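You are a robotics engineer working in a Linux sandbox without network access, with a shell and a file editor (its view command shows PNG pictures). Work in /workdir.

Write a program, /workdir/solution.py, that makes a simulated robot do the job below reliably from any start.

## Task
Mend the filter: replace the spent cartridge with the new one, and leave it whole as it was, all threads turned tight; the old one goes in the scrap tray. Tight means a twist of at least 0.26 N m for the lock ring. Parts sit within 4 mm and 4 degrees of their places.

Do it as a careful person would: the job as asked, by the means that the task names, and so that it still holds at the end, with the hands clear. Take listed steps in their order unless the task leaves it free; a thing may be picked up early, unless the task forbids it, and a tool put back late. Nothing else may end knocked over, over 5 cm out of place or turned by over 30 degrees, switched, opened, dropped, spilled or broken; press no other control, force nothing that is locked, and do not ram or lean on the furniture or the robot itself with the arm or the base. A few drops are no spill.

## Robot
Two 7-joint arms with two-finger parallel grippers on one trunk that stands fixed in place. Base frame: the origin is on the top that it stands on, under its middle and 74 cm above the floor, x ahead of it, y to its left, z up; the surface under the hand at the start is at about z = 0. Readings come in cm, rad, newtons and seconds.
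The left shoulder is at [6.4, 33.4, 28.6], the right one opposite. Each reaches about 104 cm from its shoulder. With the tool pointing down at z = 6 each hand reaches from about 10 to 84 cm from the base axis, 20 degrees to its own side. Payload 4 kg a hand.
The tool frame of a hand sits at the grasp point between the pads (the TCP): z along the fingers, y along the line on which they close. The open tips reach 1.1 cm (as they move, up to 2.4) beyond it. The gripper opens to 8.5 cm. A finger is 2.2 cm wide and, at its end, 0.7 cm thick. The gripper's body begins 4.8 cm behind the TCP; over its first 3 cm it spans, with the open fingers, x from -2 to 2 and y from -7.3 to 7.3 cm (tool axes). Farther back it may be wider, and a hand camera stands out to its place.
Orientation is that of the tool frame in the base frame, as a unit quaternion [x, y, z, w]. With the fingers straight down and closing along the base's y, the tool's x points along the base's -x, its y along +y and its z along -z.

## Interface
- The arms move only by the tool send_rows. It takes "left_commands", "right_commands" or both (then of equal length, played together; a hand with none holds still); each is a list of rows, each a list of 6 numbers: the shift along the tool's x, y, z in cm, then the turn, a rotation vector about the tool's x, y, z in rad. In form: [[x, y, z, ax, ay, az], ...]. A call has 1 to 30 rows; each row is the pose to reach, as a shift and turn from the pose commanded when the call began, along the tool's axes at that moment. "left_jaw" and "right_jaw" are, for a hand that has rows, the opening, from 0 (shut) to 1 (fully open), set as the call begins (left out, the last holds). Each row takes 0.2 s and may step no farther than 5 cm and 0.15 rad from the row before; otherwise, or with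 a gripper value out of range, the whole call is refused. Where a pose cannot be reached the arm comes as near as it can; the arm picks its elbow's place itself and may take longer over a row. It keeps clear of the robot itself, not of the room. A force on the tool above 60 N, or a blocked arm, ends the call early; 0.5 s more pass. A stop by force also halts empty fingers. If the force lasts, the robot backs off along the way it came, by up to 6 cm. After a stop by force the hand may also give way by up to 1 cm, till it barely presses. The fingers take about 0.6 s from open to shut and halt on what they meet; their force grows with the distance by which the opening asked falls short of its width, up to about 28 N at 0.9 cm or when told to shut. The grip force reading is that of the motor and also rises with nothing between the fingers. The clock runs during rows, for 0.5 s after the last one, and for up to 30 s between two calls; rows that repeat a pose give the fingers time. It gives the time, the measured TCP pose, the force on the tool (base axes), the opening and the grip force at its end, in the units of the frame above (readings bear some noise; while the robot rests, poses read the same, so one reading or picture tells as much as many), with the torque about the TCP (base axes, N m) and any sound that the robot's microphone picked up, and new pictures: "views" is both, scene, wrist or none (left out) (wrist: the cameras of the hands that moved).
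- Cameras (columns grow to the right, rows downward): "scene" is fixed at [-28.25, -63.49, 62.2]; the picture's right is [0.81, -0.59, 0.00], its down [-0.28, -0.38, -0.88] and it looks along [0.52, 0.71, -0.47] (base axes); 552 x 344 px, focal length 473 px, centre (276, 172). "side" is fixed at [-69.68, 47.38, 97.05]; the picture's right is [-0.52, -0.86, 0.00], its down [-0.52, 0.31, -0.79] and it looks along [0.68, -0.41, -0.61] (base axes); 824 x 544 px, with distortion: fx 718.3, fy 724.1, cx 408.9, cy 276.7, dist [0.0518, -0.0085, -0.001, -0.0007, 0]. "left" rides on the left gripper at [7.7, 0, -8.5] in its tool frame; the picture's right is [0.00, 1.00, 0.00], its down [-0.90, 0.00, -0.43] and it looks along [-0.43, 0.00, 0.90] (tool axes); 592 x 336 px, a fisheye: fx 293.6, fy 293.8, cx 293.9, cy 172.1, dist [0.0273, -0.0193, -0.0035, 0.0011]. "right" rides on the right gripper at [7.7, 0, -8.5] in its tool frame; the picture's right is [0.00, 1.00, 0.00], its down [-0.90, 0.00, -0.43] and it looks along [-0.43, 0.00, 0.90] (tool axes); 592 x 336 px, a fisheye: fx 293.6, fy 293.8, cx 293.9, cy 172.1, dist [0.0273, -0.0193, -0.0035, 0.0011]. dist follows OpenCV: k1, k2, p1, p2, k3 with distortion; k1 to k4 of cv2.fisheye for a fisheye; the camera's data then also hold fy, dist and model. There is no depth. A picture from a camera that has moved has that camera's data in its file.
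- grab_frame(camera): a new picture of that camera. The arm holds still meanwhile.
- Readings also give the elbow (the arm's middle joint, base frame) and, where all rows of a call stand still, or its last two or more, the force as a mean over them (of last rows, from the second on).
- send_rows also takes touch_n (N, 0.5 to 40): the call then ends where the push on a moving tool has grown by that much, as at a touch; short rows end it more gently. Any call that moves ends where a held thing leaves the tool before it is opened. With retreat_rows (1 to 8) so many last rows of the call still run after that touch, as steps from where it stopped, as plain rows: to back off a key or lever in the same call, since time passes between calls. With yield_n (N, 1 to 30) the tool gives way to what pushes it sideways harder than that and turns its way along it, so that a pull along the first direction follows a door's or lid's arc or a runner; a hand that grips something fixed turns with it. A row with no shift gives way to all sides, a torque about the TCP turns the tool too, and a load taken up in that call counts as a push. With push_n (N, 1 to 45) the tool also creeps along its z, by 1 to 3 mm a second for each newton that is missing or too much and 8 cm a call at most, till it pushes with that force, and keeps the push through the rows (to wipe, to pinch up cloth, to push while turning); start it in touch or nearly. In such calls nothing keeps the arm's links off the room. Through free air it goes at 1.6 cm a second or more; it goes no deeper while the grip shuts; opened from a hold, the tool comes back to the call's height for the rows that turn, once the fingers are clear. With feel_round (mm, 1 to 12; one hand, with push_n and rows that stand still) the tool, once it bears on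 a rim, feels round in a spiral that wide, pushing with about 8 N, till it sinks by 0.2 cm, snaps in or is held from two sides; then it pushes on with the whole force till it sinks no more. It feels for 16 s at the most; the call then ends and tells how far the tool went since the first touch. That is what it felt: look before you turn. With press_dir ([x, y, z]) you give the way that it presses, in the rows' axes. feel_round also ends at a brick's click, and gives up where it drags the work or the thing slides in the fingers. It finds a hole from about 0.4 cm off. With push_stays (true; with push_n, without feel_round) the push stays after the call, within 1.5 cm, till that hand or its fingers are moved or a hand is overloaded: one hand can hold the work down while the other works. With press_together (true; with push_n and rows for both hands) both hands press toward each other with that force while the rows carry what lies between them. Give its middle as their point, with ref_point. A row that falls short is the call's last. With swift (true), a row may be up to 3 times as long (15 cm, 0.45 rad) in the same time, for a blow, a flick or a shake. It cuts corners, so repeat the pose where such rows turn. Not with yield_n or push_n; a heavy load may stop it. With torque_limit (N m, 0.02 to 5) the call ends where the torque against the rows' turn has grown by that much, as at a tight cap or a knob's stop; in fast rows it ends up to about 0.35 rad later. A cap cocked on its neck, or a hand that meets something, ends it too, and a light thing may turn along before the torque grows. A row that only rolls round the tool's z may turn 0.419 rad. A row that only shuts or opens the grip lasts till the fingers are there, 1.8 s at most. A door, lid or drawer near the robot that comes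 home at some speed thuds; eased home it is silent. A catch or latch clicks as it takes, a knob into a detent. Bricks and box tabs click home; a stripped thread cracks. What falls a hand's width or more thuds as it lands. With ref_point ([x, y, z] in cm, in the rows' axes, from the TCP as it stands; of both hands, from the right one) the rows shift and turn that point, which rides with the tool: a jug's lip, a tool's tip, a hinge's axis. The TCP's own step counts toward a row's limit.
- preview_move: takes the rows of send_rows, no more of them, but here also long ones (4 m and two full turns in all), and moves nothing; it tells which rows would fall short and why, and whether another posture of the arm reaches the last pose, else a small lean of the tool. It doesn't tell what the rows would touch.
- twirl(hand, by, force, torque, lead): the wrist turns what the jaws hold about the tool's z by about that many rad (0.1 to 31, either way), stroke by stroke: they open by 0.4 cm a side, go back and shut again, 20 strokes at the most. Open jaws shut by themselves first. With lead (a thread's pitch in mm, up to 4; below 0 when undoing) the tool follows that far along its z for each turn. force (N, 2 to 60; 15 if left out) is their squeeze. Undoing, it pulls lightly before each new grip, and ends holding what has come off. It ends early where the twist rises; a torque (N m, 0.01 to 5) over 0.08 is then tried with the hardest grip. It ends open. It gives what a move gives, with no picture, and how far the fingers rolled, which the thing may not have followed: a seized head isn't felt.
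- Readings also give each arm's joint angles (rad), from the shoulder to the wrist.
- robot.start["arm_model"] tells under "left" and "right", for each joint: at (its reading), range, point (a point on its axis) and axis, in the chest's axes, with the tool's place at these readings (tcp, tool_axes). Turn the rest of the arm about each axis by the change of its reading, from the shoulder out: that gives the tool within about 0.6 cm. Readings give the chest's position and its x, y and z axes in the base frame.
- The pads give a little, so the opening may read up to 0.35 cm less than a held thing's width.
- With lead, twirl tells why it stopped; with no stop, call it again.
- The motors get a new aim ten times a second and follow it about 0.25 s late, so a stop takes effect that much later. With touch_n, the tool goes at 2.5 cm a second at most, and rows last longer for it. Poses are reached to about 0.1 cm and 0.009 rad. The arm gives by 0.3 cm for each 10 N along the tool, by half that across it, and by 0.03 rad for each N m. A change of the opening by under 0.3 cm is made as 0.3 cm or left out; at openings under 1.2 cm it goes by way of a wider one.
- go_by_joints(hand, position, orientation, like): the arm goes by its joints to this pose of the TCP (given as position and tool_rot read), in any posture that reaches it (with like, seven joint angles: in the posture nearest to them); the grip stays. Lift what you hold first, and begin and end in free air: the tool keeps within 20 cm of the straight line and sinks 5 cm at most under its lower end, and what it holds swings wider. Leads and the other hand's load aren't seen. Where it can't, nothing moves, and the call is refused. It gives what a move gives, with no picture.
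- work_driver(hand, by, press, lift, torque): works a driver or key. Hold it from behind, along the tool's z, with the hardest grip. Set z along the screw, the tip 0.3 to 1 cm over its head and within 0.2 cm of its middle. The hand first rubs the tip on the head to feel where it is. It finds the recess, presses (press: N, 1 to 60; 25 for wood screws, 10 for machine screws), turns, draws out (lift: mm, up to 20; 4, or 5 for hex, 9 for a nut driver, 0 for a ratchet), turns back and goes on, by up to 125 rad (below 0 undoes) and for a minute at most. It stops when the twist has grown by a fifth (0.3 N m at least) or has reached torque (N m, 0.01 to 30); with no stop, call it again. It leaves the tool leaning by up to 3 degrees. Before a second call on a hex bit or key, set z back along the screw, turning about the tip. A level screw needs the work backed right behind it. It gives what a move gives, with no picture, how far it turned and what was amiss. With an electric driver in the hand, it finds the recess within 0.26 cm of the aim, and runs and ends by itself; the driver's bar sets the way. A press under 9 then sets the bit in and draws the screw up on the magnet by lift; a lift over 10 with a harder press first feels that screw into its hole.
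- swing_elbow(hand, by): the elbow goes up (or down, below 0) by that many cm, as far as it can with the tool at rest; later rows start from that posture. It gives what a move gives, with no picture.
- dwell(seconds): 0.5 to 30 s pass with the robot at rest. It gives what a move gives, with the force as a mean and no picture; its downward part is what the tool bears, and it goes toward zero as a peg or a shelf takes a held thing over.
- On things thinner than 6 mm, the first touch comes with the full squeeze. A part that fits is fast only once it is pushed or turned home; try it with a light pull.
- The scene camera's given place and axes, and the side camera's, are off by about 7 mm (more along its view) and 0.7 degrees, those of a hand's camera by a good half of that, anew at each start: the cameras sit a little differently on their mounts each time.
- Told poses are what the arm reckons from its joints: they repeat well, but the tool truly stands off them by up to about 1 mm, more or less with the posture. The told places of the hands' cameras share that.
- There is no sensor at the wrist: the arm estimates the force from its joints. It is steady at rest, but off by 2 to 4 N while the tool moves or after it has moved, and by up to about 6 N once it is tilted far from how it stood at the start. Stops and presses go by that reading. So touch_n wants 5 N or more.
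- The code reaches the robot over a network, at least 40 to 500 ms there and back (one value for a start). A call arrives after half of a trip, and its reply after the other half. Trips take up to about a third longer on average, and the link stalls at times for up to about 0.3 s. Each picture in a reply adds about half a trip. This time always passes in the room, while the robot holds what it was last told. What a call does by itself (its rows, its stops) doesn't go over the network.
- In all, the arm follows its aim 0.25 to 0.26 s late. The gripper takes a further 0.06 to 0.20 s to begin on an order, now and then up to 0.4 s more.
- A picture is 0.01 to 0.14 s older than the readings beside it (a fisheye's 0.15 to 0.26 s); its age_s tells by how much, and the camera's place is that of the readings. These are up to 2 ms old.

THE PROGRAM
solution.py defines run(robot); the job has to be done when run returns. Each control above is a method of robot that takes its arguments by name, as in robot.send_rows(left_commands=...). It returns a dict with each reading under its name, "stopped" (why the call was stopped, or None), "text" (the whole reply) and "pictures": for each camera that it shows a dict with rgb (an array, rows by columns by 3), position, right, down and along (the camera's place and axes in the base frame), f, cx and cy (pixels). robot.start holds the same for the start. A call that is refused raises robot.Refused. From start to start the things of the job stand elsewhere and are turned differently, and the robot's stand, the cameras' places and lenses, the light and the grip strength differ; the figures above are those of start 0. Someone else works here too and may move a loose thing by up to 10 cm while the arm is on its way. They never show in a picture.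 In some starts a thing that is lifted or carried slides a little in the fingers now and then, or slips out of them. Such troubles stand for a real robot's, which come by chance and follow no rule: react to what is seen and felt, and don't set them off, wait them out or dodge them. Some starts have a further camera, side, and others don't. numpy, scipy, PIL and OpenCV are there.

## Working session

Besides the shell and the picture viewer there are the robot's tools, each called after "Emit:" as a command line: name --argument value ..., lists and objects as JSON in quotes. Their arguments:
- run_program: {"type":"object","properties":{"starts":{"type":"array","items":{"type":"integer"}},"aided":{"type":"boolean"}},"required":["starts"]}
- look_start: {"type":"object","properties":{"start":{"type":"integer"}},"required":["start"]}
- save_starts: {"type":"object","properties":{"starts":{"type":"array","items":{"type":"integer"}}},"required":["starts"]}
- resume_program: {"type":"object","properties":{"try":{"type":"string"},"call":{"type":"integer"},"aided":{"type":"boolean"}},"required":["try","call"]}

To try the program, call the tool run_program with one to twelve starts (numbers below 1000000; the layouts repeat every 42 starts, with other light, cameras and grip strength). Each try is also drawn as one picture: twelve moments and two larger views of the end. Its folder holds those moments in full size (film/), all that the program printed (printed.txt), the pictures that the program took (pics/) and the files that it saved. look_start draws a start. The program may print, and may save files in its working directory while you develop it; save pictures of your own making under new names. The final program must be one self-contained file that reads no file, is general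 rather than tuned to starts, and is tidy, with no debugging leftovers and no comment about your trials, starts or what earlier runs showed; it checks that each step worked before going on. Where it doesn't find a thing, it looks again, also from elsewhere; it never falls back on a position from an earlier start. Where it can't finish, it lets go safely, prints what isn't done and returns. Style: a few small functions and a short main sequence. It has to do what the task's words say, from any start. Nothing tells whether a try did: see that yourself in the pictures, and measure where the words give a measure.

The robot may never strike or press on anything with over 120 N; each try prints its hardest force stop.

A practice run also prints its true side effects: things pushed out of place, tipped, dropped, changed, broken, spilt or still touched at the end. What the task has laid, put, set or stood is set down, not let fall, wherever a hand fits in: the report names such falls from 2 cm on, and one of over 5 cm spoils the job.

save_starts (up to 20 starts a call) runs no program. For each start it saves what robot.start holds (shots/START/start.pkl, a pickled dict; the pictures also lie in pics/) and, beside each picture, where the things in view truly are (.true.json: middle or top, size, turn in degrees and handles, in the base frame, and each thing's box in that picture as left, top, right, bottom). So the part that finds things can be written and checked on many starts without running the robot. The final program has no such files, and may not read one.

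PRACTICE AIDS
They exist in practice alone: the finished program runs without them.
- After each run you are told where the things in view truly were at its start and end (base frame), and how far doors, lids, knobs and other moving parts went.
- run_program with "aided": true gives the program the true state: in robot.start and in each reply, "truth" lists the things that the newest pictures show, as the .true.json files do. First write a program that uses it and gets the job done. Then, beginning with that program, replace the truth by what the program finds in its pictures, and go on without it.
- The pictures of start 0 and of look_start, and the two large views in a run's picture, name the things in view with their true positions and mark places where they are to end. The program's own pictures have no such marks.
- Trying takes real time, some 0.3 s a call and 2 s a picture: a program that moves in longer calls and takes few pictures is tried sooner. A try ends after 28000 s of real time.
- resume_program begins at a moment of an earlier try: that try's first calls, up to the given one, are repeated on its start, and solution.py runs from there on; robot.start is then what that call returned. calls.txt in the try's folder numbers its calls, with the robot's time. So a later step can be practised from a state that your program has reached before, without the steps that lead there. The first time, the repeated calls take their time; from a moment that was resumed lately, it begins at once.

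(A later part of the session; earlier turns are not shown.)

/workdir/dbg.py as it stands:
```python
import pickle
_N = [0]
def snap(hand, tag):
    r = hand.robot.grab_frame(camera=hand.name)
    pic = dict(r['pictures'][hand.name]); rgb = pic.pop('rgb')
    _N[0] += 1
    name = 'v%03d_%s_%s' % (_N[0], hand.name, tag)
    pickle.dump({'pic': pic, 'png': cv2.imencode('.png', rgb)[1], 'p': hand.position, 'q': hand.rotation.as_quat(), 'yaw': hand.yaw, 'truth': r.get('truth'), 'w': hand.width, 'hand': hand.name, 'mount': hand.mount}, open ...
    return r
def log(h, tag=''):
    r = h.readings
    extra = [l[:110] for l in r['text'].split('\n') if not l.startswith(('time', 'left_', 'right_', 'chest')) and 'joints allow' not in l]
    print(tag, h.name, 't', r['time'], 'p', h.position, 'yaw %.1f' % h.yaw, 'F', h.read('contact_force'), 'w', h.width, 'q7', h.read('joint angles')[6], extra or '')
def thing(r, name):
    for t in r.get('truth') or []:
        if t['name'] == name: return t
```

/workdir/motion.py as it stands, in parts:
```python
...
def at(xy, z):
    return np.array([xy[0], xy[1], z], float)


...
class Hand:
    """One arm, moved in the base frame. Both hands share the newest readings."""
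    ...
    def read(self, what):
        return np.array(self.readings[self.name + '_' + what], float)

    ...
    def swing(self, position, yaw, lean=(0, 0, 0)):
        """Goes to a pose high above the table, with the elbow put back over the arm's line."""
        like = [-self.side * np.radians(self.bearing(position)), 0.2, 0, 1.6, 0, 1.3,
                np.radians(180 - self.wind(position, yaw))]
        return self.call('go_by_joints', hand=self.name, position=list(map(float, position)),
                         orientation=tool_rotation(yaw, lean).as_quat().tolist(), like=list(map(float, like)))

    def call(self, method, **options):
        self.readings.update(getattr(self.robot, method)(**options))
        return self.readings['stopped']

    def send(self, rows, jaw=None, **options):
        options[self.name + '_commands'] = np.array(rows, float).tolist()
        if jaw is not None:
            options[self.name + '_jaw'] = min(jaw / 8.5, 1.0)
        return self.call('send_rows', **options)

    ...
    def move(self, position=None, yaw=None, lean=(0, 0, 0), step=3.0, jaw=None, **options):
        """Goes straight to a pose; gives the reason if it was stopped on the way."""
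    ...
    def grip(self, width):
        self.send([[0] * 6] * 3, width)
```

Emit:
run_program --starts '[7,28,25,9]' --aided true

```text
start 7: the program ran to its end; ended at 658 s after 413 calls; force stops 0; side effects: none; picture: runs/020_start7/film.png
truly, at the start (base frame, cm): new cartridge middle [4.4, -23.2, 4.3], turned -86.0 degrees; grit sieve middle [16.5, 3.0, 16.6], turned -90.0 degrees; filter lid middle [16.5, 3.0, 18.9], turned -90.0 degrees; scrap top [16.5, 19.5, 0.4], turned -90.0 degrees; leaflet middle [41.8, -9.8, 13.3], turned -100.0 degrees; water filter middle [15.0, 3.0, 8.6], turned -90.0 degrees; scrap tray middle [16.5, 19.5, 1.3], turned -90.0 degrees
truly, at the end (base frame, cm): new cartridge middle [16.5, 3.0, 11.0], turned 87.0 degrees; grit sieve middle [16.5, 3.1, 16.6], turned -84.0 degrees; filter lid middle [16.6, 3.1, 18.9], turned -93.0 degrees; spent cartridge middle [16.5, 19.5, 4.7], turned -30.0 degrees; scrap top [16.5, 19.5, 0.4], turned -90.0 degrees; juice bottle middle [31.5, -46.5, 6.4], turned -90.0 degrees; leaflet middle [47.8, 57.0, 13.3], turned -90.0 degrees; juice bottle middle [31.5, -55.0, 6.4], turned -90.0 degrees; juice bottle middle [23.5, -46.5, 6.4], turned -90.0 degrees; juice bottle middle [23.5, -55.0, 6.4], turned -90.0 degrees; pusher middle [28.0, 56.0, 4.5], turned -90.0 degrees; strainer basket middle [25.0, 44.5, 3.7], turned -90.0 degrees; juice bottle middle [15.5, -46.5, 6.4], turned -90.0 degrees; juice bottle middle [15.5, -55.0, 6.4], turned -90.0 degrees
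filt [ 16. -15.] l -15 3.1; grit [34. 22.] r 15 3.0; lock [ 2. 15.] r -45 3.4; ooooooooooooooooooooojooooooooonew [  4.4 -23.2] yaw -71.0 end 0 pitch -0.2 room 15.6
 [3.5 -0.13 15] [6.7 0.13 18] [9.6 0.28 20] [13.1 0.30 22] [17.0 0.18 22] [20.3 0.05 22] [24.1 0.00 22] after past 22 body -92 cart 87 [16.5  3. ]
  held lift grit sieve [ 0.12  0.69 22.  ] tilt 0 w 0.0
  SLIP grit sieve tcp [33.95 21.89 25.15] stopped in row 8 (ri [33.7, 22.6, 1.0] 0 -84.0
  MOVED filter lid [ 16. -15.] [  6.7 -15.1   2. ] t 623.3 k 1
DONE t 651.4

start 28: the program ran to its end; ended at 638 s after 376 calls; force stops 0; side effects: none; picture: runs/020_start28/film.png
truly, at the start (base frame, cm): new cartridge middle [1.0, -23.2, 4.3], turned 32.0 degrees; grit sieve middle [16.5, 3.0, 16.6], turned -90.0 degrees; filter lid middle [16.5, 3.0, 18.9], turned -90.0 degrees; scrap top [16.5, 19.5, 0.4], turned -90.0 degrees; leaflet middle [45.2, 4.2, 13.3], turned -92.0 degrees; leaflet middle [47.8, 57.0, 13.3], turned -90.0 degrees; water filter middle [15.0, 3.0, 8.6], turned -90.0 degrees; strainer basket middle [25.0, 44.5, 3.7], turned -90.0 degrees
truly, at the end (base frame, cm): new cartridge middle [16.5, 3.0, 11.0], turned 87.0 degrees; grit sieve middle [16.5, 2.9, 16.6], turned -94.0 degrees; filter lid middle [16.5, 2.9, 18.9], turned -94.0 degrees; spent cartridge middle [16.6, 19.6, 4.7], turned -30.0 degrees; scrap top [16.5, 19.5, 0.4], turned -90.0 degrees; juice bottle middle [31.5, -46.5, 6.4], turned -90.0 degrees; leaflet middle [47.8, 57.0, 13.3], turned -90.0 degrees; juice bottle middle [31.5, -55.0, 6.4], turned -90.0 degrees; juice bottle middle [23.5, -46.5, 6.4], turned -90.0 degrees; juice bottle middle [23.5, -55.0, 6.4], turned -90.0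 degrees; pusher middle [28.0, 56.0, 4.5], turned -90.0 degrees; strainer basket middle [25.0, 44.5, 3.7], turned -90.0 degrees; juice bottle middle [15.5, -46.5, 6.4], turned -90.0 degrees; juice bottle middle [15.5, -55.0, 6.4], turned -90.0 degrees
filt [ 11. -14.] l -15 3.0; grit [ 26. -24.] l -15 3.2;   held down grit sieve [0.03 0.07 0.43] tilt 0 w 1.72
  held set grit sieve [0.02 0.04 0.45] tilt 0 w 1.72
lock [ 2. 15.] r -45 3.0;   held lift spent cartridge [ 0.   -0.02 13.01] tilt 0 w 0.0
  SLIP spent cartridge tcp [16.51  3.01 29.37] stopped in row 4 (ri [16.5, 3.1, 11.0] 0 -100.0
ooooooooooooooooooooooooonew [  1.  -23.2] yaw -58.0 end 1 pitch -0.2 room 17.2
  held lift new cartridge [ 0.58 -0.55  1.87] tilt 2 w 0.0
  SLIP new cartridge tcp [  1.   -23.25  11.92] stopped in row 5 (le [0.4, -23.5, 4.4] 2 29.0
 [3.3 0.38 15] [6.4 0.65 18] after past 18 body -91 cart 87 [16.5  3. ]
DONE t 631.7

start 25: the program ran to its end; ended at 388 s after 201 calls; force stops 0; side effects: wf body is still touched; picture: runs/020_start25/film.png
truly, at the start (base frame, cm): new cartridge middle [10.3, -13.4, 4.3], turned 87.0 degrees; grit sieve middle [16.5, 3.0, 16.6], turned -90.0 degrees; filter lid middle [16.5, 3.0, 18.9], turned -90.0 degrees; scrap top [16.5, 19.5, 0.4], turned -90.0 degrees; leaflet middle [35.8, -4.2, 13.3], turned -92.0 degrees; water filter middle [15.0, 3.0, 8.6], turned -90.0 degrees; scrap tray middle [16.5, 19.5, 1.3], turned -90.0 degrees
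truly, at the end (base frame, cm): new cartridge middle [16.5, 3.0, 11.0], turned 90.0 degrees; grit sieve middle [0.0, 16.1, 1.0], turned -90.0 degrees; filter lid middle [39.0, 26.0, 2.0], turned -91.0 degrees; lock ring middle [18.3, -10.0, 0.9], turned -89.0 degrees; spent cartridge middle [16.7, 19.4, 4.7], turned -30.0 degrees; scrap top [16.5, 19.5, 0.4], turned -90.0 degrees; water filter middle [15.0, 3.0, 8.6], turned -90.0 degrees; leaflet middle [35.8, -4.2, 13.3], turned -92.0 degrees; scrap tray middle [16.5, 19.5, 1.3], turned -90.0 degrees; juice bottle middle [15.5, -46.5, 6.4], turned -90.0 degrees; juice bottle middle [23.5, -46.5, 6.4], turned -90.0 degrees; juice bottle middle [31.5, -46.5, 6.4], turned -90.0 degrees; leaflet middle [47.9, 57.0, 13.3], turned -90.0 degrees; pusher middle [28.0, 56.0, 4.5], turned -90.0 degrees; strainer basket middle [25.0, 44.5, 3.7], turned -90.0 degrees
filt [39. 26.] l 45 2.1; grit [ 0. 16.] r 15 1.6; lock [ 18. -10.] r -135 0.9;   touch lock ring dz 0.78 stopped in row 8 (right hand): the force on the tool changed
new [ 10.3 -13.4] yaw 87.0 end 0 pitch 0 room 5.0
STOP right t 385.4 p [18.25 -9.98  3.01] yaw -135.0 F [-1.   0.   0.5] w 7.52 q7 -0.223 ['stopped in row 8 (right hand): the force on the tool changed by as much as was asked; the commanded pose now l']
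TROUBLE stopped in row 8 (right hand): the force on the tool changed by as much as was asked; the commanded pose now lies on the row's line, as far along as the tool got
{'new c': ([16.5, 3.0, 11.0], 0), 'grit ': ([0.0, 16.1, 1.0], 0), 'filte': ([39.0, 26.0, 2.0], 0), 'water': ([15.0, 3.0, 8.6], 0), 'scrap': ([16.5, 19.5, 1.3], 0), 'spent': ([16.7, 19.4, 4.7], 0), 'lock ': ([18.3, -10.0, 0.9], 0)}

start 9: the program ran to its end; ended at 681 s after 369 calls; force stops 0; side effects: none; picture: runs/020_start9/film.png
truly, at the start (base frame, cm): new cartridge middle [13.2, -20.3, 4.3], turned -90.0 degrees; grit sieve middle [16.5, 3.0, 16.6], turned -90.0 degrees; filter lid middle [16.5, 3.0, 18.9], turned -90.0 degrees; scrap top [16.5, 19.5, 0.4], turned -90.0 degrees; leaflet middle [38.8, 0.6, 13.3], turned -97.0 degrees; water filter middle [15.0, 3.0, 8.6], turned -90.0 degrees; scrap tray middle [16.5, 19.5, 1.3], turned -90.0 degrees
truly, at the end (base frame, cm): new cartridge middle [16.5, 2.9, 11.0], turned -92.0 degrees; grit sieve middle [16.5, 2.9, 16.6], turned -89.0 degrees; filter lid middle [16.5, 2.9, 18.9], turned -90.0 degrees; spent cartridge middle [16.6, 19.5, 4.7], turned -30.0 degrees; scrap top [16.5, 19.5, 0.4], turned -90.0 degrees; juice bottle middle [31.5, -46.5, 6.4], turned -90.0 degrees; juice bottle middle [31.5, -55.0, 6.4], turned -90.0 degrees; leaflet middle [47.8, 57.0, 13.3], turned -90.0 degrees; juice bottle middle [23.5, -46.5, 6.4], turned -90.0 degrees; juice bottle middle [23.5, -55.0, 6.4], turned -90.0 degrees; pusher middle [28.0, 56.0, 4.5], turned -90.0 degrees; strainer basket middle [25.0, 44.5, 3.7], turned -90.0 degrees; juice bottle middle [15.5, -46.5, 6.4], turned -90.0 degrees;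 juice bottle middle [15.5, -55.0, 6.4], turned -90.0 degrees
filt [ 0. 16.] r 15 1.6; grit [ -2. -16.] l 45 1.7; lock [ 20. -11.] r -15 1.7; onew [ 13.2 -20.3] yaw 180.0 end 1 pitch 0 room 9.4
 [3.1 0.24 12] [6.5 0.25 14] [10.0 0.15 15] [13.6 0.10 15] [17.1 0.08 15] [20.7 0.22 15] [24.1 0.08 15] after past 15 body -91 cart -92 [16.5  3. ]
DONE t 674.6
```

```bash
cd /workdir && awk '/twirl/{n++} n==2' runs/020_start9/calls.txt | head -32
```

```text
216 448.5 s twirl
217 449.8 s send_rows
218 451.4 s send_rows
219 452.7 s send_rows
220 452.9 s grab_frame
221 454.7 s send_rows
222 456.1 s send_rows
223 466.5 s go_by_joints
224 468.0 s send_rows
225 468.2 s grab_frame
226 469.5 s send_rows
227 471.4 s send_rows
228 471.6 s grab_frame
229 473.1 s send_rows
230 475.6 s send_rows
231 477.2 s send_rows
232 478.4 s dwell
233 479.6 s dwell
234 482.5 s go_by_joints
235 486.1 s send_rows
236 488.1 s send_rows
237 489.4 s send_rows
238 491.4 s send_rows
239 493.7 s send_rows
240 495.0 s send_rows
241 496.2 s dwell
242 497.4 s dwell
243 498.6 s dwell
244 499.9 s dwell
245 501.2 s dwell
246 502.6 s dwell
247 502.7 s grab_frame
```

```bash
cd /workdir && cat >> dbg.py <<'EOF'
def resume_hands(robot):
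    robot.start.setdefault('arm_model', {k: {'point': [[0, 0, 0], [6.3, 33.4 * s, 0]]} for k, s in (('left', 1), ('right', -1))})
    if 'chest position' not in robot.start: robot.start.update(robot.dwell(seconds=0.5))
    rd = dict(robot.start)
    return Hand(robot, 'right', rd), Hand(robot, 'left', rd)
EOF
cat > e1.py <<'EOF'
def yaws(h):
    T = {t['name']: t for t in h.robot.grab_frame(camera=h.name)['truth']}
    return T['lock ring']['yaw'] - T['water filter']['yaw'], T['water filter']['yaw']
def series(R, n=6):
    o = []
    for k in range(n):
        R.call('dwell', seconds=0.5 + 0.037 * k); o.append(np.r_[R.read('torque'), R.read('contact_force'), R.read('joint angles')[6], R.read('finger_force')])
    o = np.array(o)
    print('   Tz', o[:, 2], 'Tx', o[:, 0].mean().round(2), o[:, 0].std().round(2), 'F', o[:, 3:6].mean(0).round(1), o[:, 3:6].std(0).round(1), 'q7', o[:, 6].min(), o[:, 6].max(), 'g', o[:, 7].mean().round(1))
def run(robot):
    R, L = resume_hands(robot)
    c = (16.5, 2.97)
    R.move(at(c, 18), 50, jaw=7.5); R.move(at(c, 14.6), step=0.5, touch_n=8); print(yaws(R)); series(R)
    R.grip(0); series(R); y0 = R.yaw
    for k in range(10):
        R.send([[0, 0, 0, 0, 0, 0.01 * (i + 1)] for i in range(3)])
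        print('%.2f' % (y0 - R.yaw), yaws(R)); series(R)
    R.grip(7.5); print('%.2f' % (y0 - R.yaw), yaws(R)); series(R)
EOF
cat motion.py dbg.py e1.py > solution.py
```

```text
(no output)
```

Emit:
resume_program --try "020_start9" --call 227 --aided true

```text
start 9: the program ran to its end; ended at 592 s after 104 calls; force stops 0; side effects: none; picture: runs/021_start9/film.png
truly, at the start (base frame, cm): new cartridge middle [13.2, -20.3, 4.3], turned -90.0 degrees; grit sieve middle [16.5, 3.0, 16.6], turned -90.0 degrees; filter lid middle [16.5, 3.0, 18.9], turned -90.0 degrees; scrap top [16.5, 19.5, 0.4], turned -90.0 degrees; leaflet middle [38.8, 0.6, 13.3], turned -97.0 degrees; water filter middle [15.0, 3.0, 8.6], turned -90.0 degrees; scrap tray middle [16.5, 19.5, 1.3], turned -90.0 degrees
truly, at the end (base frame, cm): new cartridge middle [16.6, 3.0, 11.0], turned -103.0 degrees; grit sieve middle [-2.0, -16.0, 1.0], turned -90.0 degrees; filter lid middle [0.0, 16.0, 2.0], turned -90.0 degrees; lock ring middle [16.6, 3.1, 13.3], turned -118.0 degrees; spent cartridge middle [16.6, 19.5, 4.7], turned -30.0 degrees; scrap top [16.5, 19.5, 0.4], turned -90.0 degrees; water filter middle [15.2, 3.4, 8.6], turned -103.0 degrees; scrap tray middle [16.5, 19.5, 1.3], turned -90.0 degrees; leaflet middle [38.8, 0.6, 13.3], turned -97.0 degrees; leaflet middle [47.8, 57.0, 13.3], turned -90.0 degrees; pusher middle [28.0, 56.0, 4.5], turned -90.0 degrees; strainer basket middle [25.0, 44.5, 3.7], turned -90.0 degrees; wiper frame middle [11.0, 44.5, 3.0], turned -90.0 degrees
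(-8.0, -91.0)
   Tz [-0.24 -0.24 -0.23 -0.23 -0.23 -0.23] Tx 0.39 0.02 F [-0.1 -1.8  1. ] [0.1 0.1 0.1] q7 2.651 2.651 g 0.1
   Tz [-0.07 -0.09 -0.1  -0.05 -0.11 -0.1 ] Tx 0.51 0.01 F [-0.7 -2.5  0.3] [0.1 0.1 0.2] q7 2.662 2.662 g 20.7
1.13 (-9.0, -91.0)
   Tz [-0.05  0.06 -0.17 -0.11 -0.02  0.03] Tx 0.57 0.14 F [-0.8 -2.3  1.5] [0.1 0.5 0.9] q7 2.639 2.641 g 20.7
2.66 (-11.0, -91.0)
   Tz [-0.1  -0.17 -0.12 -0.11  0.16 -0.05] Tx 0.26 0.16 F [-1.2 -1.   1. ] [0.5 0.5 0.8] q7 2.613 2.616 g 20.8
4.41 (-13.0, -91.0)
   Tz [-0.01  0.13  0.28 -0.16  0.22  0.08] Tx 0.21 0.29 F [-1.2 -1.1 -0. ] [0.9 0.7 0.4] q7 2.578 2.581 g 20.7
6.00 (-13.0, -92.0)
   Tz [ 0.07  0.11 -0.07  0.07  0.13 -0.16] Tx 0.42 0.36 F [ 0.2 -2.2 -0.1] [0.7 0.6 0.8] q7 2.546 2.55 g 20.7
7.60 (-14.0, -93.0)
   Tz [ 0.27  0.1   0.07  0.   -0.14  0.32] Tx 0.46 0.35 F [-0.4 -1.2 -0.7] [0.4 0.4 0.4] q7 2.527 2.531 g 20.7
9.81 (-14.0, -96.0)
   Tz [-0.18 -0.2   0.34  0.25  0.21  0.14] Tx 0.18 0.23 F [ 0.1 -3.7 -1.2] [0.6 0.5 0.5] q7 2.496 2.505 g 20.4
11.01 (-14.0, -97.0)
   Tz [-0.08 -0.07  0.3   0.24  0.28 -0.07] Tx 0.17 0.3 F [-1.3 -4.5 -0.2] [0.9 0.5 0.8] q7 2.475 2.485 g 20.4
12.60 (-14.0, -98.0)
   Tz [-0.23 -0.28  0.25  0.16 -0.03 -0.04] Tx 0.53 0.37 F [ 0.5 -2.4 -0.4] [0.6 1.4 1.2] q7 2.445 2.449 g 20.8
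14.52 (-15.0, -100.0)
   Tz [ 0.23  0.13  0.04  0.05 -0.07 -0.06] Tx 0.38 0.08 F [-1.4 -4.1 -1.1] [0.1 0.6 0.1] q7 2.428 2.429 g 20.6
16.55 (-16.0, -101.0)
   Tz [-0.31  0.22  0.07  0.03 -0.03  0.03] Tx 0.28 0.24 F [-2.  -0.3 -0.4] [1.2 1.3 0.5] q7 2.396 2.398 g 20.1
17.03 (-15.0, -103.0)
   Tz [-0.12 -0.12 -0.12 -0.12 -0.12 -0.12] Tx 0.68 0.01 F [-1.3 -3.4 -1.2] [0.1 0.1 0.1] q7 2.398 2.398 g 0.1
```

```bash
cd /workdir && python3 - <<'EOF'
s=open('e1.py').read()
s=s[:s.index('def run(')]+'''def run(robot):
    R, L = resume_hands(robot)
    print(yaws(R)); series(R, 3)
    for tq in (0.3, 0.5, 0.8, 1.2):
        R.call('twirl', hand='right', by=0.5, force=60, lead=3, torque=tq)
        log(R); print(tq, yaws(R), L.read('contact_force'))
    R.grip(0); series(R, 3)
'''
open('e1.py','w').write(s)
EOF
cat motion.py dbg.py e1.py > solution.py
```

```text
(no output)
```

Emit:
resume_program --try "020_start9" --call 239 --aided true

```text
start 9: the program ran to its end; ended at 541 s after 16 calls; force stops 0; side effects: wf body is still touched; wf ring is still touched; picture: runs/022_start9/film.png
truly, at the start (base frame, cm): new cartridge middle [13.2, -20.3, 4.3], turned -90.0 degrees; grit sieve middle [16.5, 3.0, 16.6], turned -90.0 degrees; filter lid middle [16.5, 3.0, 18.9], turned -90.0 degrees; scrap top [16.5, 19.5, 0.4], turned -90.0 degrees; leaflet middle [38.8, 0.6, 13.3], turned -97.0 degrees; water filter middle [15.0, 3.0, 8.6], turned -90.0 degrees; scrap tray middle [16.5, 19.5, 1.3], turned -90.0 degrees
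truly, at the end (base frame, cm): new cartridge middle [16.5, 2.9, 11.0], turned -91.0 degrees; grit sieve middle [-2.0, -16.0, 1.0], turned -90.0 degrees; filter lid middle [0.0, 16.0, 2.0], turned -90.0 degrees; lock ring middle [16.5, 3.0, 13.3], turned -107.0 degrees; spent cartridge middle [16.6, 19.5, 4.7], turned -30.0 degrees; scrap top [16.5, 19.5, 0.4], turned -90.0 degrees; water filter middle [15.0, 3.0, 8.6], turned -91.0 degrees; leaflet middle [38.8, 0.6, 13.3], turned -97.0 degrees; scrap tray middle [16.5, 19.5, 1.3], turned -90.0 degrees; strainer basket middle [25.0, 44.5, 3.7], turned -90.0 degrees; wiper frame middle [11.0, 44.5, 3.0], turned -90.0 degrees
(-8.0, -91.0)
   Tz [-0.01 -0.23 -0.08] Tx 0.41 0.04 F [-0.3 -1.3  1.2] [0.1 0.7 0.8] q7 2.656 2.656 g 21.0
 right t 509.8 p [16.5   3.01 14.63] yaw 45.3 F [-0.3 -1.2 -0.8] w 7.47 q7 2.578 ['head pan, tilt: [-0.314, 1.178]', 'fingers rolled: 0.017', 'strokes: 2', 'stopped: the twist at the wrist rose to the torque asked for']
0.3 (-15.0, -91.0) [-1.9  8.8 35.3]
 right t 522.8 p [16.48  2.99 14.65] yaw 44.8 F [-1.  -0.9 -1.7] w 7.35 q7 2.557 ['head pan, tilt: [-0.314, 1.178]', 'fingers rolled: 0.0', 'strokes: 2', 'stopped: the twist at the wrist rose to the torque asked for']
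0.5 (-15.0, -91.0) [-1.9  8.7 35.1]
 right t 529.2 p [16.47  2.99 14.67] yaw 16.2 F [-0.7 -1.3 -1.3] w 7.35 q7 1.99 ['head pan, tilt: [-0.314, 1.178]', 'fingers rolled: 0.506', 'strokes: 1']
0.8 (-16.0, -91.0) [-0.3  8.9 35.4]
 right t 535.6 p [16.49  2.97 14.67] yaw -12.5 F [-1.3 -2.3 -2.3] w 7.4 q7 1.463 ['head pan, tilt: [-0.314, 1.178]', 'fingers rolled: 0.506', 'strokes: 1']
1.2 (-16.0, -91.0) [-0.4  8.8 35.3]
   Tz [-0.03 -0.13 -0.04] Tx 0.23 0.36 F [-0.2 -0.2 -1.3] [0.2 0.9 0.6] q7 1.463 1.464 g 20.8
```

```bash
cd /workdir && python3 - <<'EOF'
s=open('e1.py').read()
s=s[:s.index('def run(')]+'''def run(robot):
    R, L = resume_hands(robot)
    c = (16.5, 2.97)
    R.move(at(c, 18.5), 50, jaw=4.2); print(yaws(R)); series(R, 3)
    R.move(at(c, 15), step=0.3, touch_n=6); log(R)
    R.send([[0] * 6] * 8, push_n=45, push_stays=True); log(R); print(yaws(R)); series(R); y0 = R.yaw
    for k in range(9):
        R.send([[0, 0, 0, 0, 0, 0.015 * (i + 1)] for i in range(4)], push_n=45, push_stays=True)
        print('%.2f' % (y0 - R.yaw), yaws(R), R.position, R.width); series(R)
    R.send([[0, 0, -0.5 * (i + 1), 0, 0, 0] for i in range(5)]); log(R); print('%.2f' % (y0 - R.yaw), yaws(R)); series(R)
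'''
open('e1.py','w').write(s)
EOF
cat motion.py dbg.py e1.py > solution.py
```

```text
(no output)
```

Emit:
resume_program --try "020_start9" --call 227 --aided true

```text
start 9: the program ran to its end; ended at 583 s after 94 calls; force stops 2, the hardest at 60 N; side effects: wf ring is still touched; picture: runs/023_start9/film.png
truly, at the start (base frame, cm): new cartridge middle [13.2, -20.3, 4.3], turned -90.0 degrees; grit sieve middle [16.5, 3.0, 16.6], turned -90.0 degrees; filter lid middle [16.5, 3.0, 18.9], turned -90.0 degrees; scrap top [16.5, 19.5, 0.4], turned -90.0 degrees; leaflet middle [38.8, 0.6, 13.3], turned -97.0 degrees; water filter middle [15.0, 3.0, 8.6], turned -90.0 degrees; scrap tray middle [16.5, 19.5, 1.3], turned -90.0 degrees
truly, at the end (base frame, cm): new cartridge middle [16.1, 3.1, 11.0], turned -99.0 degrees; grit sieve middle [-2.0, -16.0, 1.0], turned -90.0 degrees; filter lid middle [0.0, 16.0, 2.0], turned -90.0 degrees; lock ring middle [16.2, 3.2, 13.3], turned -107.0 degrees; spent cartridge middle [16.6, 19.5, 4.7], turned -30.0 degrees; scrap top [16.5, 19.5, 0.4], turned -90.0 degrees; water filter middle [14.7, 3.4, 8.6], turned -98.0 degrees; scrap tray middle [16.5, 19.5, 1.3], turned -90.0 degrees; leaflet middle [38.8, 0.6, 13.3], turned -97.0 degrees; leaflet middle [47.8, 57.0, 13.3], turned -90.0 degrees; pusher middle [28.0, 56.0, 4.5], turned -90.0 degrees; strainer basket middle [25.0, 44.5, 3.7], turned -90.0 degrees; wiper frame middle [11.0, 44.5, 3.0], turned -90.0 degrees
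(-8.0, -91.0)
   Tz [-0.09 -0.09 -0.09] Tx 0.32 0.01 F [-1.2 -0.8 -0. ] [0.  0.1 0.1] q7 2.655 2.655 g 0.0
 right t 479.3 p [16.47  3.01 16.4 ] yaw 49.8 F [-1.  -1.4  1.4] w 4.25 q7 2.66 ['head pan, tilt: [-0.314, 1.178]', 'stopped in row 10 (right hand): the force on the tool changed by as much as was asked; the commanded pose now ']
 right t 481.6 p [16.47  3.02 16.39] yaw 49.8 F [ -4.  -12.2  46. ] w 4.2 q7 2.658 ['head pan, tilt: [-0.314, 1.178]']
(-8.0, -91.0)
   Tz [-0.11 -0.22 -0.28 -0.41 -0.41 -0.38] Tx 0.03 0.4 F [-2.6 -5.4 21.1] [ 1.1  2.5 11.5] q7 2.648 2.655 g 9.3
3.13 (-9.0, -90.0) [16.77  3.49 14.49] 7.72
   Tz [-0.07 -0.02 -0.06 -0.03  0.01  0.  ] Tx 0.24 0.01 F [ 1.8 -5.1  7.4] [0.1 0.1 0.1] q7 2.534 2.536 g 12.6
5.13 (-9.0, -90.0) [16.91  3.62 13.7 ] 7.88
   Tz [ 1.25  0.05 -0.01  0.55  0.6  -0.53] Tx -0.04 0.62 F [-0.7 -9.3 45.5] [1.2 2.7 1.8] q7 2.484 2.51 g 7.7
7.86 (-9.0, -91.0) [17.11  3.96 13.57] 7.88
   Tz [0.71 0.62 0.46 0.43 0.67 0.15] Tx 0.66 0.87 F [ 1.  -8.8 44.9] [2.4 1.5 3.2] q7 2.468 2.471 g 6.7
11.27 (-9.0, -94.0) [16.96  3.86 13.51] 7.92
   Tz [1.32 0.56 0.8  0.26 1.06 0.69] Tx 1.0 0.47 F [ -0.3 -11.7  46.5] [1.1 1.1 1.7] q7 2.426 2.436 g 6.1
14.42 (-9.0, -96.0) [16.85  3.83 13.52] 7.88
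   Tz [0.76 0.4  0.82 1.27 0.79 0.26] Tx 1.33 0.18 F [ -2.5 -12.5  44.8] [0.6 1.3 2.8] q7 2.377 2.388 g 6.4
17.07 (-9.0, -98.0) [16.86  3.69 13.9 ] 7.0
   Tz [0.14 0.13 0.13 0.15 0.13 0.14] Tx 0.31 0.01 F [ 1.4 -7.   9.5] [0.1 0.1 0.1] q7 2.358 2.358 g 9.2
17.54 (-9.0, -98.0) [16.89  3.7  13.98] 6.8
   Tz [0.04 0.02 0.03 0.01 0.02 0.02] Tx 0.29 0.01 F [ 1.6 -5.8  7. ] [0.1 0.  0.2] q7 2.356 2.356 g 9.0
18.12 (-9.0, -98.0) [16.93  3.74 13.85] 6.92
   Tz [-0.06 -0.06 -0.06 -0.05 -0.06 -0.05] Tx 0.45 0.0 F [ 0.7 -6.4  8.2] [0.1 0.1 0.1] q7 2.368 2.37 g 8.5
18.26 (-9.0, -98.0) [16.94  3.79 13.77] 6.95
   Tz [0.03 0.02 0.03 0.03 0.03 0.04] Tx 0.37 0.01 F [ 1.9 -6.7  9.4] [0.1 0.  0.1] q7 2.382 2.382 g 8.2
 right t 574.9 p [16.8   4.16 16.08] yaw 31.7 F [-2.   3.6 -2.3] w 4.67 q7 2.37 ['head pan, tilt: [-0.314, 1.178]', 'stops so far: 2, the hardest at 60 N']
18.59 (-9.0, -98.0)
   Tz [-0.15 -0.16 -0.14 -0.17 -0.16 -0.16] Tx 0.14 0.01 F [-0.1  1.3  3.6] [0.  0.1 0.1] q7 2.372 2.374 g 0.0
```

```bash
cd /workdir && cat > e2.py <<'EOF'
def run(robot):
    R, L = resume_hands(robot)
    c = thing(robot.start, 'filter lid')['centre']
    o = []
    for h in (L, R):
        h.move(at(h.position, 40)); h.swing([34, h.side * 48, 44], h.side * 100)
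    for h in (R, L):
        h.swing(at(c, 34), 0); h.move(at(c, 21.2), jaw=5); h.grip(0); h.grip(0); o.append(float(h.read('finger_force'))); h.grip(5)
        h.move(at(c, 36)); h.swing([34, h.side * 48, 44], h.side * 100)
    print('GRIP', o)
EOF
cat motion.py dbg.py e2.py > solution.py
```

```text
(no output)
```

Emit:
run_program --starts '[2,9,7,28,1,5,44,45,46,47,48,49]' --aided true

```text
start 2: the program ran to its end; ended at 48 s after 18 calls; force stops 0; side effects: none; picture: runs/024_start2/film.png
truly, at the start (base frame, cm): new cartridge middle [18.5, -11.5, 4.3], turned -39.0 degrees; grit sieve middle [21.5, 3.0, 16.6], turned -90.0 degrees; filter lid middle [21.5, 3.0, 18.9], turned -90.0 degrees; scrap top [21.5, 19.5, 0.4], turned -90.0 degrees; leaflet middle [44.3, 1.8, 13.3], turned -81.0 degrees; water filter middle [20.0, 3.0, 8.6], turned -90.0 degrees; strainer basket middle [30.0, 44.5, 3.7], turned -90.0 degrees; leaflet middle [52.8, 57.0, 13.3], turned -90.0 degrees; pusher middle [33.0, 56.0, 4.5], turned -90.0 degrees
truly, at the end (base frame, cm): new cartridge middle [18.5, -11.5, 4.3], turned -39.0 degrees; grit sieve middle [21.5, 3.0, 16.6], turned -90.0 degrees; filter lid middle [21.5, 2.9, 18.9], turned -90.0 degrees; scrap top [21.5, 19.5, 0.4], turned -90.0 degrees; juice bottle middle [36.5, -46.5, 6.4], turned -90.0 degrees; juice bottle middle [28.5, -46.5, 6.4], turned -90.0 degrees; juice bottle middle [36.5, -55.0, 6.4], turned -90.0 degrees; juice bottle middle [28.5, -55.0, 6.4], turned -90.0 degrees; juice bottle middle [20.5, -46.5, 6.4], turned -90.0 degrees; pusher middle [33.0, 56.0, 4.5], turned -90.0 degrees; leaflet middle [52.8, 57.0, 13.3], turned -90.0 degrees; strainer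 basket middle [30.0, 44.5, 3.7], turned -90.0 degrees; juice bottle middle [20.5, -55.0, 6.4], turned -90.0 degrees
GRIP [41.5, 42.0]

start 9: the program ran to its end; ended at 45 s after 18 calls; force stops 0; side effects: none; picture: runs/024_start9/film.png
truly, at the start (base frame, cm): new cartridge middle [13.2, -20.3, 4.3], turned -90.0 degrees; grit sieve middle [16.5, 3.0, 16.6], turned -90.0 degrees; filter lid middle [16.5, 3.0, 18.9], turned -90.0 degrees; scrap top [16.5, 19.5, 0.4], turned -90.0 degrees; leaflet middle [38.8, 0.6, 13.3], turned -97.0 degrees; water filter middle [15.0, 3.0, 8.6], turned -90.0 degrees; scrap tray middle [16.5, 19.5, 1.3], turned -90.0 degrees
truly, at the end (base frame, cm): new cartridge middle [13.2, -20.3, 4.3], turned -90.0 degrees; grit sieve middle [16.5, 3.0, 16.6], turned -90.0 degrees; filter lid middle [16.5, 3.1, 18.9], turned -90.0 degrees; scrap top [16.5, 19.5, 0.4], turned -90.0 degrees; juice bottle middle [31.5, -46.5, 6.4], turned -90.0 degrees; juice bottle middle [31.5, -55.0, 6.4], turned -90.0 degrees; leaflet middle [47.8, 57.0, 13.3], turned -90.0 degrees; juice bottle middle [23.5, -46.5, 6.4], turned -90.0 degrees; juice bottle middle [23.5, -55.0, 6.4], turned -90.0 degrees; pusher middle [28.0, 56.0, 4.5], turned -90.0 degrees; strainer basket middle [25.0, 44.5, 3.7], turned -90.0 degrees; juice bottle middle [15.5, -46.5, 6.4], turned -90.0 degrees; juice bottle middle [15.5, -55.0, 6.4], turned -90.0 degrees
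GRIP [20.7, 20.8]

start 7: the program ran to its end; ended at 44 s after 18 calls; force stops 0; side effects: none; picture: runs/024_start7/film.png
truly, at the start (base frame, cm): new cartridge middle [4.4, -23.2, 4.3], turned -86.0 degrees; grit sieve middle [16.5, 3.0, 16.6], turned -90.0 degrees; filter lid middle [16.5, 3.0, 18.9], turned -90.0 degrees; scrap top [16.5, 19.5, 0.4], turned -90.0 degrees; leaflet middle [41.8, -9.8, 13.3], turned -100.0 degrees; water filter middle [15.0, 3.0, 8.6], turned -90.0 degrees; scrap tray middle [16.5, 19.5, 1.3], turned -90.0 degrees
truly, at the end (base frame, cm): new cartridge middle [4.4, -23.2, 4.3], turned -86.0 degrees; grit sieve middle [16.5, 3.0, 16.6], turned -90.0 degrees; filter lid middle [16.5, 3.0, 18.9], turned -90.0 degrees; scrap top [16.5, 19.5, 0.4], turned -90.0 degrees; juice bottle middle [31.5, -46.5, 6.4], turned -90.0 degrees; leaflet middle [47.8, 57.0, 13.3], turned -90.0 degrees; juice bottle middle [31.5, -55.0, 6.4], turned -90.0 degrees; juice bottle middle [23.5, -46.5, 6.4], turned -90.0 degrees; juice bottle middle [23.5, -55.0, 6.4], turned -90.0 degrees; pusher middle [28.0, 56.0, 4.5], turned -90.0 degrees; strainer basket middle [25.0, 44.5, 3.7], turned -90.0 degrees; juice bottle middle [15.5, -46.5, 6.4], turned -90.0 degrees; juice bottle middle [15.5, -55.0, 6.4], turned -90.0 degrees
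GRIP [31.9, 32.0]

start 28: the program ran to its end; ended at 50 s after 18 calls; force stops 0; side effects: none; picture: runs/024_start28/film.png
truly, at the start (base frame, cm): new cartridge middle [1.0, -23.2, 4.3], turned 32.0 degrees; grit sieve middle [16.5, 3.0, 16.6], turned -90.0 degrees; filter lid middle [16.5, 3.0, 18.9], turned -90.0 degrees; scrap top [16.5, 19.5, 0.4], turned -90.0 degrees; leaflet middle [45.2, 4.2, 13.3], turned -92.0 degrees; leaflet middle [47.8, 57.0, 13.3], turned -90.0 degrees; water filter middle [15.0, 3.0, 8.6], turned -90.0 degrees; strainer basket middle [25.0, 44.5, 3.7], turned -90.0 degrees
truly, at the end (base frame, cm): new cartridge middle [1.0, -23.2, 4.3], turned 32.0 degrees; grit sieve middle [16.5, 3.0, 16.6], turned -90.0 degrees; filter lid middle [16.5, 3.1, 18.9], turned -90.0 degrees; scrap top [16.5, 19.5, 0.4], turned -90.0 degrees; juice bottle middle [31.5, -46.5, 6.4], turned -90.0 degrees; leaflet middle [47.8, 57.0, 13.3], turned -90.0 degrees; juice bottle middle [31.5, -55.0, 6.4], turned -90.0 degrees; juice bottle middle [23.5, -46.5, 6.4], turned -90.0 degrees; juice bottle middle [23.5, -55.0, 6.4], turned -90.0 degrees; pusher middle [28.0, 56.0, 4.5], turned -90.0 degrees; strainer basket middle [25.0, 44.5, 3.7], turned -90.0 degrees; juice bottle middle [15.5, -46.5, 6.4], turned -90.0 degrees; juice bottle middle [15.5, -55.0, 6.4], turned -90.0 degrees
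GRIP [31.1, 31.9]

start 1: the program ran to its end; ended at 46 s after 18 calls; force stops 0; side effects: none; picture: runs/024_start1/film.png
truly, at the start (base frame, cm): new cartridge middle [5.4, -11.5, 4.3], turned -36.0 degrees; grit sieve middle [16.5, 3.0, 16.6], turned -90.0 degrees; filter lid middle [16.5, 3.0, 18.9], turned -90.0 degrees; scrap top [16.5, 19.5, 0.4], turned -90.0 degrees; leaflet middle [39.4, -12.1, 13.3], turned -83.0 degrees; water filter middle [15.0, 3.0, 8.6], turned -90.0 degrees; scrap tray middle [16.5, 19.5, 1.3], turned -90.0 degrees; strainer basket middle [25.0, 44.5, 3.7], turned -90.0 degrees
truly, at the end (base frame, cm): new cartridge middle [5.4, -11.5, 4.3], turned -36.0 degrees; grit sieve middle [16.5, 3.0, 16.6], turned -90.0 degrees; filter lid middle [16.5, 3.0, 18.9], turned -90.0 degrees; scrap top [16.5, 19.5, 0.4], turned -90.0 degrees; juice bottle middle [31.5, -46.5, 6.4], turned -90.0 degrees; leaflet middle [47.9, 57.0, 13.3], turned -90.0 degrees; juice bottle middle [31.5, -55.0, 6.4], turned -90.0 degrees; juice bottle middle [23.5, -46.5, 6.4], turned -90.0 degrees; juice bottle middle [23.5, -55.0, 6.4], turned -90.0 degrees; pusher middle [28.0, 56.0, 4.5], turned -90.0 degrees; strainer basket middle [25.0, 44.5, 3.7], turned -90.0 degrees; juice bottle middle [15.5, -46.5, 6.4], turned -90.0 degrees; juice bottle middle [15.5, -55.0, 6.4], turned -90.0 degrees
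GRIP [39.7, 39.8]

start 5: the program ran to its end; ended at 44 s after 18 calls; force stops 0; side effects: none; picture: runs/024_start5/film.png
truly, at the start (base frame, cm): new cartridge middle [1.3, -12.5, 4.3], turned 99.0 degrees; grit sieve middle [16.5, 3.0, 16.6], turned -90.0 degrees; filter lid middle [16.5, 3.0, 18.9], turned -90.0 degrees; scrap top [16.5, 19.5, 0.4], turned -90.0 degrees; leaflet middle [38.6, -10.0, 13.3], turned -89.0 degrees; water filter middle [15.0, 3.0, 8.6], turned -90.0 degrees; scrap tray middle [16.5, 19.5, 1.3], turned -90.0 degrees; strainer basket middle [25.0, 44.5, 3.7], turned -90.0 degrees
truly, at the end (base frame, cm): new cartridge middle [1.3, -12.5, 4.3], turned 99.0 degrees; grit sieve middle [16.5, 3.0, 16.6], turned -90.0 degrees; filter lid middle [16.5, 3.1, 18.9], turned -90.0 degrees; scrap top [16.5, 19.5, 0.4], turned -90.0 degrees; juice bottle middle [31.5, -46.5, 6.4], turned -90.0 degrees; leaflet middle [47.9, 57.0, 13.3], turned -90.0 degrees; juice bottle middle [31.5, -55.0, 6.4], turned -90.0 degrees; juice bottle middle [23.5, -46.5, 6.4], turned -90.0 degrees; juice bottle middle [23.5, -55.0, 6.4], turned -90.0 degrees; pusher middle [28.0, 56.0, 4.5], turned -90.0 degrees; strainer basket middle [25.0, 44.5, 3.7], turned -90.0 degrees; juice bottle middle [15.5, -46.5, 6.4], turned -90.0 degrees; juice bottle middle [15.5, -55.0, 6.4], turned -90.0 degrees
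GRIP [25.8, 25.4]

start 44: the program ran to its end; ended at 52 s after 18 calls; force stops 0; side effects: none; picture: runs/024_start44/film.png
truly, at the start (base frame, cm): new cartridge middle [18.5, -11.5, 4.3], turned -39.0 degrees; grit sieve middle [21.5, 3.0, 16.6], turned -90.0 degrees; filter lid middle [21.5, 3.0, 18.9], turned -90.0 degrees; scrap top [21.5, 19.5, 0.4], turned -90.0 degrees; leaflet middle [44.3, 1.7, 13.3], turned -81.0 degrees; water filter middle [20.0, 3.0, 8.6], turned -90.0 degrees; strainer basket middle [30.0, 44.5, 3.7], turned -90.0 degrees; scrap tray middle [21.5, 19.5, 1.3], turned -90.0 degrees; wiper frame middle [16.0, 44.5, 3.0], turned -90.0 degrees; leaflet middle [52.9, 57.0, 13.3], turned -90.0 degrees; pusher middle [33.0, 56.0, 4.5], turned -90.0 degrees
truly, at the end (base frame, cm): new cartridge middle [18.5, -11.5, 4.3], turned -39.0 degrees; grit sieve middle [21.5, 3.0, 16.6], turned -90.0 degrees; filter lid middle [21.6, 3.0, 18.9], turned -90.0 degrees; scrap top [21.5, 19.5, 0.4], turned -90.0 degrees; juice bottle middle [36.5, -46.5, 6.4], turned -90.0 degrees; juice bottle middle [28.5, -46.5, 6.4], turned -90.0 degrees; juice bottle middle [36.5, -55.0, 6.4], turned -90.0 degrees; juice bottle middle [28.5, -55.0, 6.4], turned -90.0 degrees; juice bottle middle [20.5, -46.5, 6.4], turned -90.0 degrees; pusher middle [33.0, 56.0, 4.5], turned -90.0 degrees; leaflet middle [52.9, 57.0, 13.3], turned -90.0 degrees; strainer basket middle [30.0, 44.5, 3.7], turned -90.0 degrees; juice bottle middle [20.5, -55.0, 6.4], turned -90.0 degrees
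GRIP [25.7, 25.9]

start 45: the program ran to its end; ended at 45 s after 18 calls; force stops 0; side effects: none; picture: runs/024_start45/film.png
truly, at the start (base frame, cm): new cartridge middle [17.2, -18.8, 4.3], turned -69.0 degrees; grit sieve middle [21.5, 3.0, 16.6], turned -90.0 degrees; filter lid middle [21.5, 3.0, 18.9], turned -90.0 degrees; scrap top [21.5, 19.5, 0.4], turned -90.0 degrees; leaflet middle [47.1, -11.8, 13.3], turned -73.0 degrees; water filter middle [20.0, 3.0, 8.6], turned -90.0 degrees; scrap tray middle [21.5, 19.5, 1.3], turned -90.0 degrees; strainer basket middle [30.0, 44.5, 3.7], turned -90.0 degrees
truly, at the end (base frame, cm): new cartridge middle [17.2, -18.8, 4.3], turned -69.0 degrees; grit sieve middle [21.5, 3.0, 16.6], turned -90.0 degrees; filter lid middle [21.5, 3.0, 18.9], turned -90.0 degrees; scrap top [21.5, 19.5, 0.4], turned -90.0 degrees; juice bottle middle [36.5, -46.5, 6.4], turned -90.0 degrees; juice bottle middle [28.5, -46.5, 6.4], turned -90.0 degrees; juice bottle middle [36.5, -55.0, 6.4], turned -90.0 degrees; juice bottle middle [28.5, -55.0, 6.4], turned -90.0 degrees; juice bottle middle [20.5, -46.5, 6.4], turned -90.0 degrees; pusher middle [33.0, 56.0, 4.5], turned -90.0 degrees; leaflet middle [52.9, 57.0, 13.3], turned -90.0 degrees; strainer basket middle [30.0, 44.5, 3.7], turned -90.0 degrees; juice bottle middle [20.5, -55.0, 6.4], turned -90.0 degrees
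GRIP [41.8, 42.2]

start 46: the program ran to its end; ended at 51 s after 18 calls; force stops 0; side effects: none; picture: runs/024_start46/film.png
truly, at the start (base frame, cm): new cartridge middle [9.4, -13.5, 4.3], turned 35.0 degrees; grit sieve middle [16.5, 3.0, 16.6], turned -90.0 degrees; filter lid middle [16.5, 3.0, 18.9], turned -90.0 degrees; scrap top [16.5, 19.5, 0.4], turned -90.0 degrees; leaflet middle [45.2, -4.1, 13.3], turned -96.0 degrees; strainer basket middle [25.0, 44.5, 3.7], turned -90.0 degrees; scrap tray middle [16.5, 19.5, 1.3], turned -90.0 degrees; water filter middle [15.0, 3.0, 8.6], turned -90.0 degrees; leaflet middle [47.9, 57.0, 13.3], turned -90.0 degrees
truly, at the end (base frame, cm): new cartridge middle [9.4, -13.5, 4.3], turned 35.0 degrees; grit sieve middle [16.5, 3.0, 16.6], turned -90.0 degrees; filter lid middle [16.5, 3.0, 18.9], turned -90.0 degrees; scrap top [16.5, 19.5, 0.4], turned -90.0 degrees; juice bottle middle [31.5, -46.5, 6.4], turned -90.0 degrees; leaflet middle [47.9, 57.0, 13.3], turned -90.0 degrees; juice bottle middle [31.5, -55.0, 6.4], turned -90.0 degrees; juice bottle middle [23.5, -46.5, 6.4], turned -90.0 degrees; juice bottle middle [23.5, -55.0, 6.4], turned -90.0 degrees; pusher middle [28.0, 56.0, 4.5], turned -90.0 degrees; strainer basket middle [25.0, 44.5, 3.7], turned -90.0 degrees; juice bottle middle [15.5, -46.5, 6.4], turned -90.0 degrees; juice bottle middle [15.5, -55.0, 6.4], turned -90.0 degrees
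GRIP [34.8, 34.9]

start 47: the program ran to its end; ended at 48 s after 18 calls; force stops 0; side effects: none; picture: runs/024_start47/film.png
truly, at the start (base frame, cm): new cartridge middle [1.3, -12.5, 4.3], turned 99.0 degrees; grit sieve middle [16.5, 3.0, 16.6], turned -90.0 degrees; filter lid middle [16.5, 3.0, 18.9], turned -90.0 degrees; scrap top [16.5, 19.5, 0.4], turned -90.0 degrees; leaflet middle [38.6, -10.0, 13.3], turned -89.0 degrees; water filter middle [15.0, 3.0, 8.6], turned -90.0 degrees; scrap tray middle [16.5, 19.5, 1.3], turned -90.0 degrees; strainer basket middle [25.0, 44.5, 3.7], turned -90.0 degrees
truly, at the end (base frame, cm): new cartridge middle [1.3, -12.5, 4.3], turned 99.0 degrees; grit sieve middle [16.5, 3.0, 16.6], turned -90.0 degrees; filter lid middle [16.5, 3.0, 18.9], turned -90.0 degrees; scrap top [16.5, 19.5, 0.4], turned -90.0 degrees; juice bottle middle [31.5, -46.5, 6.4], turned -90.0 degrees; leaflet middle [47.8, 57.0, 13.3], turned -90.0 degrees; juice bottle middle [31.5, -55.0, 6.4], turned -90.0 degrees; juice bottle middle [23.5, -46.5, 6.4], turned -90.0 degrees; juice bottle middle [23.5, -55.0, 6.4], turned -90.0 degrees; pusher middle [28.0, 56.0, 4.5], turned -90.0 degrees; strainer basket middle [25.0, 44.5, 3.7], turned -90.0 degrees; juice bottle middle [15.5, -46.5, 6.4], turned -90.0 degrees; juice bottle middle [15.5, -55.0, 6.4], turned -90.0 degrees
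GRIP [24.5, 24.5]

start 48: the program ran to its end; ended at 46 s after 18 calls; force stops 0; side effects: none; picture: runs/024_start48/film.png
truly, at the start (base frame, cm): new cartridge middle [14.5, -14.8, 4.3], turned 150.0 degrees; grit sieve middle [16.5, 3.0, 16.6], turned -90.0 degrees; filter lid middle [16.5, 3.0, 18.9], turned -90.0 degrees; scrap top [16.5, 19.5, 0.4], turned -90.0 degrees; leaflet middle [36.9, 5.0, 13.3], turned -85.0 degrees; water filter middle [15.0, 3.0, 8.6], turned -90.0 degrees; strainer basket middle [25.0, 44.5, 3.7], turned -90.0 degrees; scrap tray middle [16.5, 19.5, 1.3], turned -90.0 degrees; leaflet middle [47.9, 57.0, 13.3], turned -90.0 degrees
truly, at the end (base frame, cm): new cartridge middle [14.5, -14.8, 4.3], turned 150.0 degrees; grit sieve middle [16.5, 3.0, 16.6], turned -90.0 degrees; filter lid middle [16.5, 3.1, 18.9], turned -90.0 degrees; scrap top [16.5, 19.5, 0.4], turned -90.0 degrees; juice bottle middle [31.5, -46.5, 6.4], turned -90.0 degrees; leaflet middle [47.9, 57.0, 13.3], turned -90.0 degrees; juice bottle middle [31.5, -55.0, 6.4], turned -90.0 degrees; juice bottle middle [23.5, -46.5, 6.4], turned -90.0 degrees; juice bottle middle [23.5, -55.0, 6.4], turned -90.0 degrees; pusher middle [28.0, 56.0, 4.5], turned -90.0 degrees; strainer basket middle [25.0, 44.5, 3.7], turned -90.0 degrees; juice bottle middle [15.5, -46.5, 6.4], turned -90.0 degrees; juice bottle middle [15.5, -55.0, 6.4], turned -90.0 degrees
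GRIP [28.9, 28.6]

start 49: the program ran to its end; ended at 51 s after 18 calls; force stops 0; side effects: none; picture: runs/024_start49/film.png
truly, at the start (base frame, cm): new cartridge middle [4.4, -23.2, 4.3], turned -86.0 degrees; grit sieve middle [16.5, 3.0, 16.6], turned -90.0 degrees; filter lid middle [16.5, 3.0, 18.9], turned -90.0 degrees; scrap top [16.5, 19.5, 0.4], turned -90.0 degrees; leaflet middle [41.8, -9.8, 13.3], turned -100.0 degrees; water filter middle [15.0, 3.0, 8.6], turned -90.0 degrees; scrap tray middle [16.5, 19.5, 1.3], turned -90.0 degrees; strainer basket middle [25.0, 44.5, 3.7], turned -90.0 degrees
truly, at the end (base frame, cm): new cartridge middle [4.4, -23.2, 4.3], turned -86.0 degrees; grit sieve middle [16.5, 3.0, 16.6], turned -90.0 degrees; filter lid middle [16.5, 3.0, 18.9], turned -90.0 degrees; scrap top [16.5, 19.5, 0.4], turned -90.0 degrees; juice bottle middle [31.5, -46.5, 6.4], turned -90.0 degrees; leaflet middle [47.8, 57.0, 13.3], turned -90.0 degrees; juice bottle middle [31.5, -55.0, 6.4], turned -90.0 degrees; juice bottle middle [23.5, -46.5, 6.4], turned -90.0 degrees; juice bottle middle [23.5, -55.0, 6.4], turned -90.0 degrees; pusher middle [28.0, 56.0, 4.5], turned -90.0 degrees; strainer basket middle [25.0, 44.5, 3.7], turned -90.0 degrees; juice bottle middle [15.5, -46.5, 6.4], turned -90.0 degrees; juice bottle middle [15.5, -55.0, 6.4], turned -90.0 degrees
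GRIP [25.8, 26.2]
```

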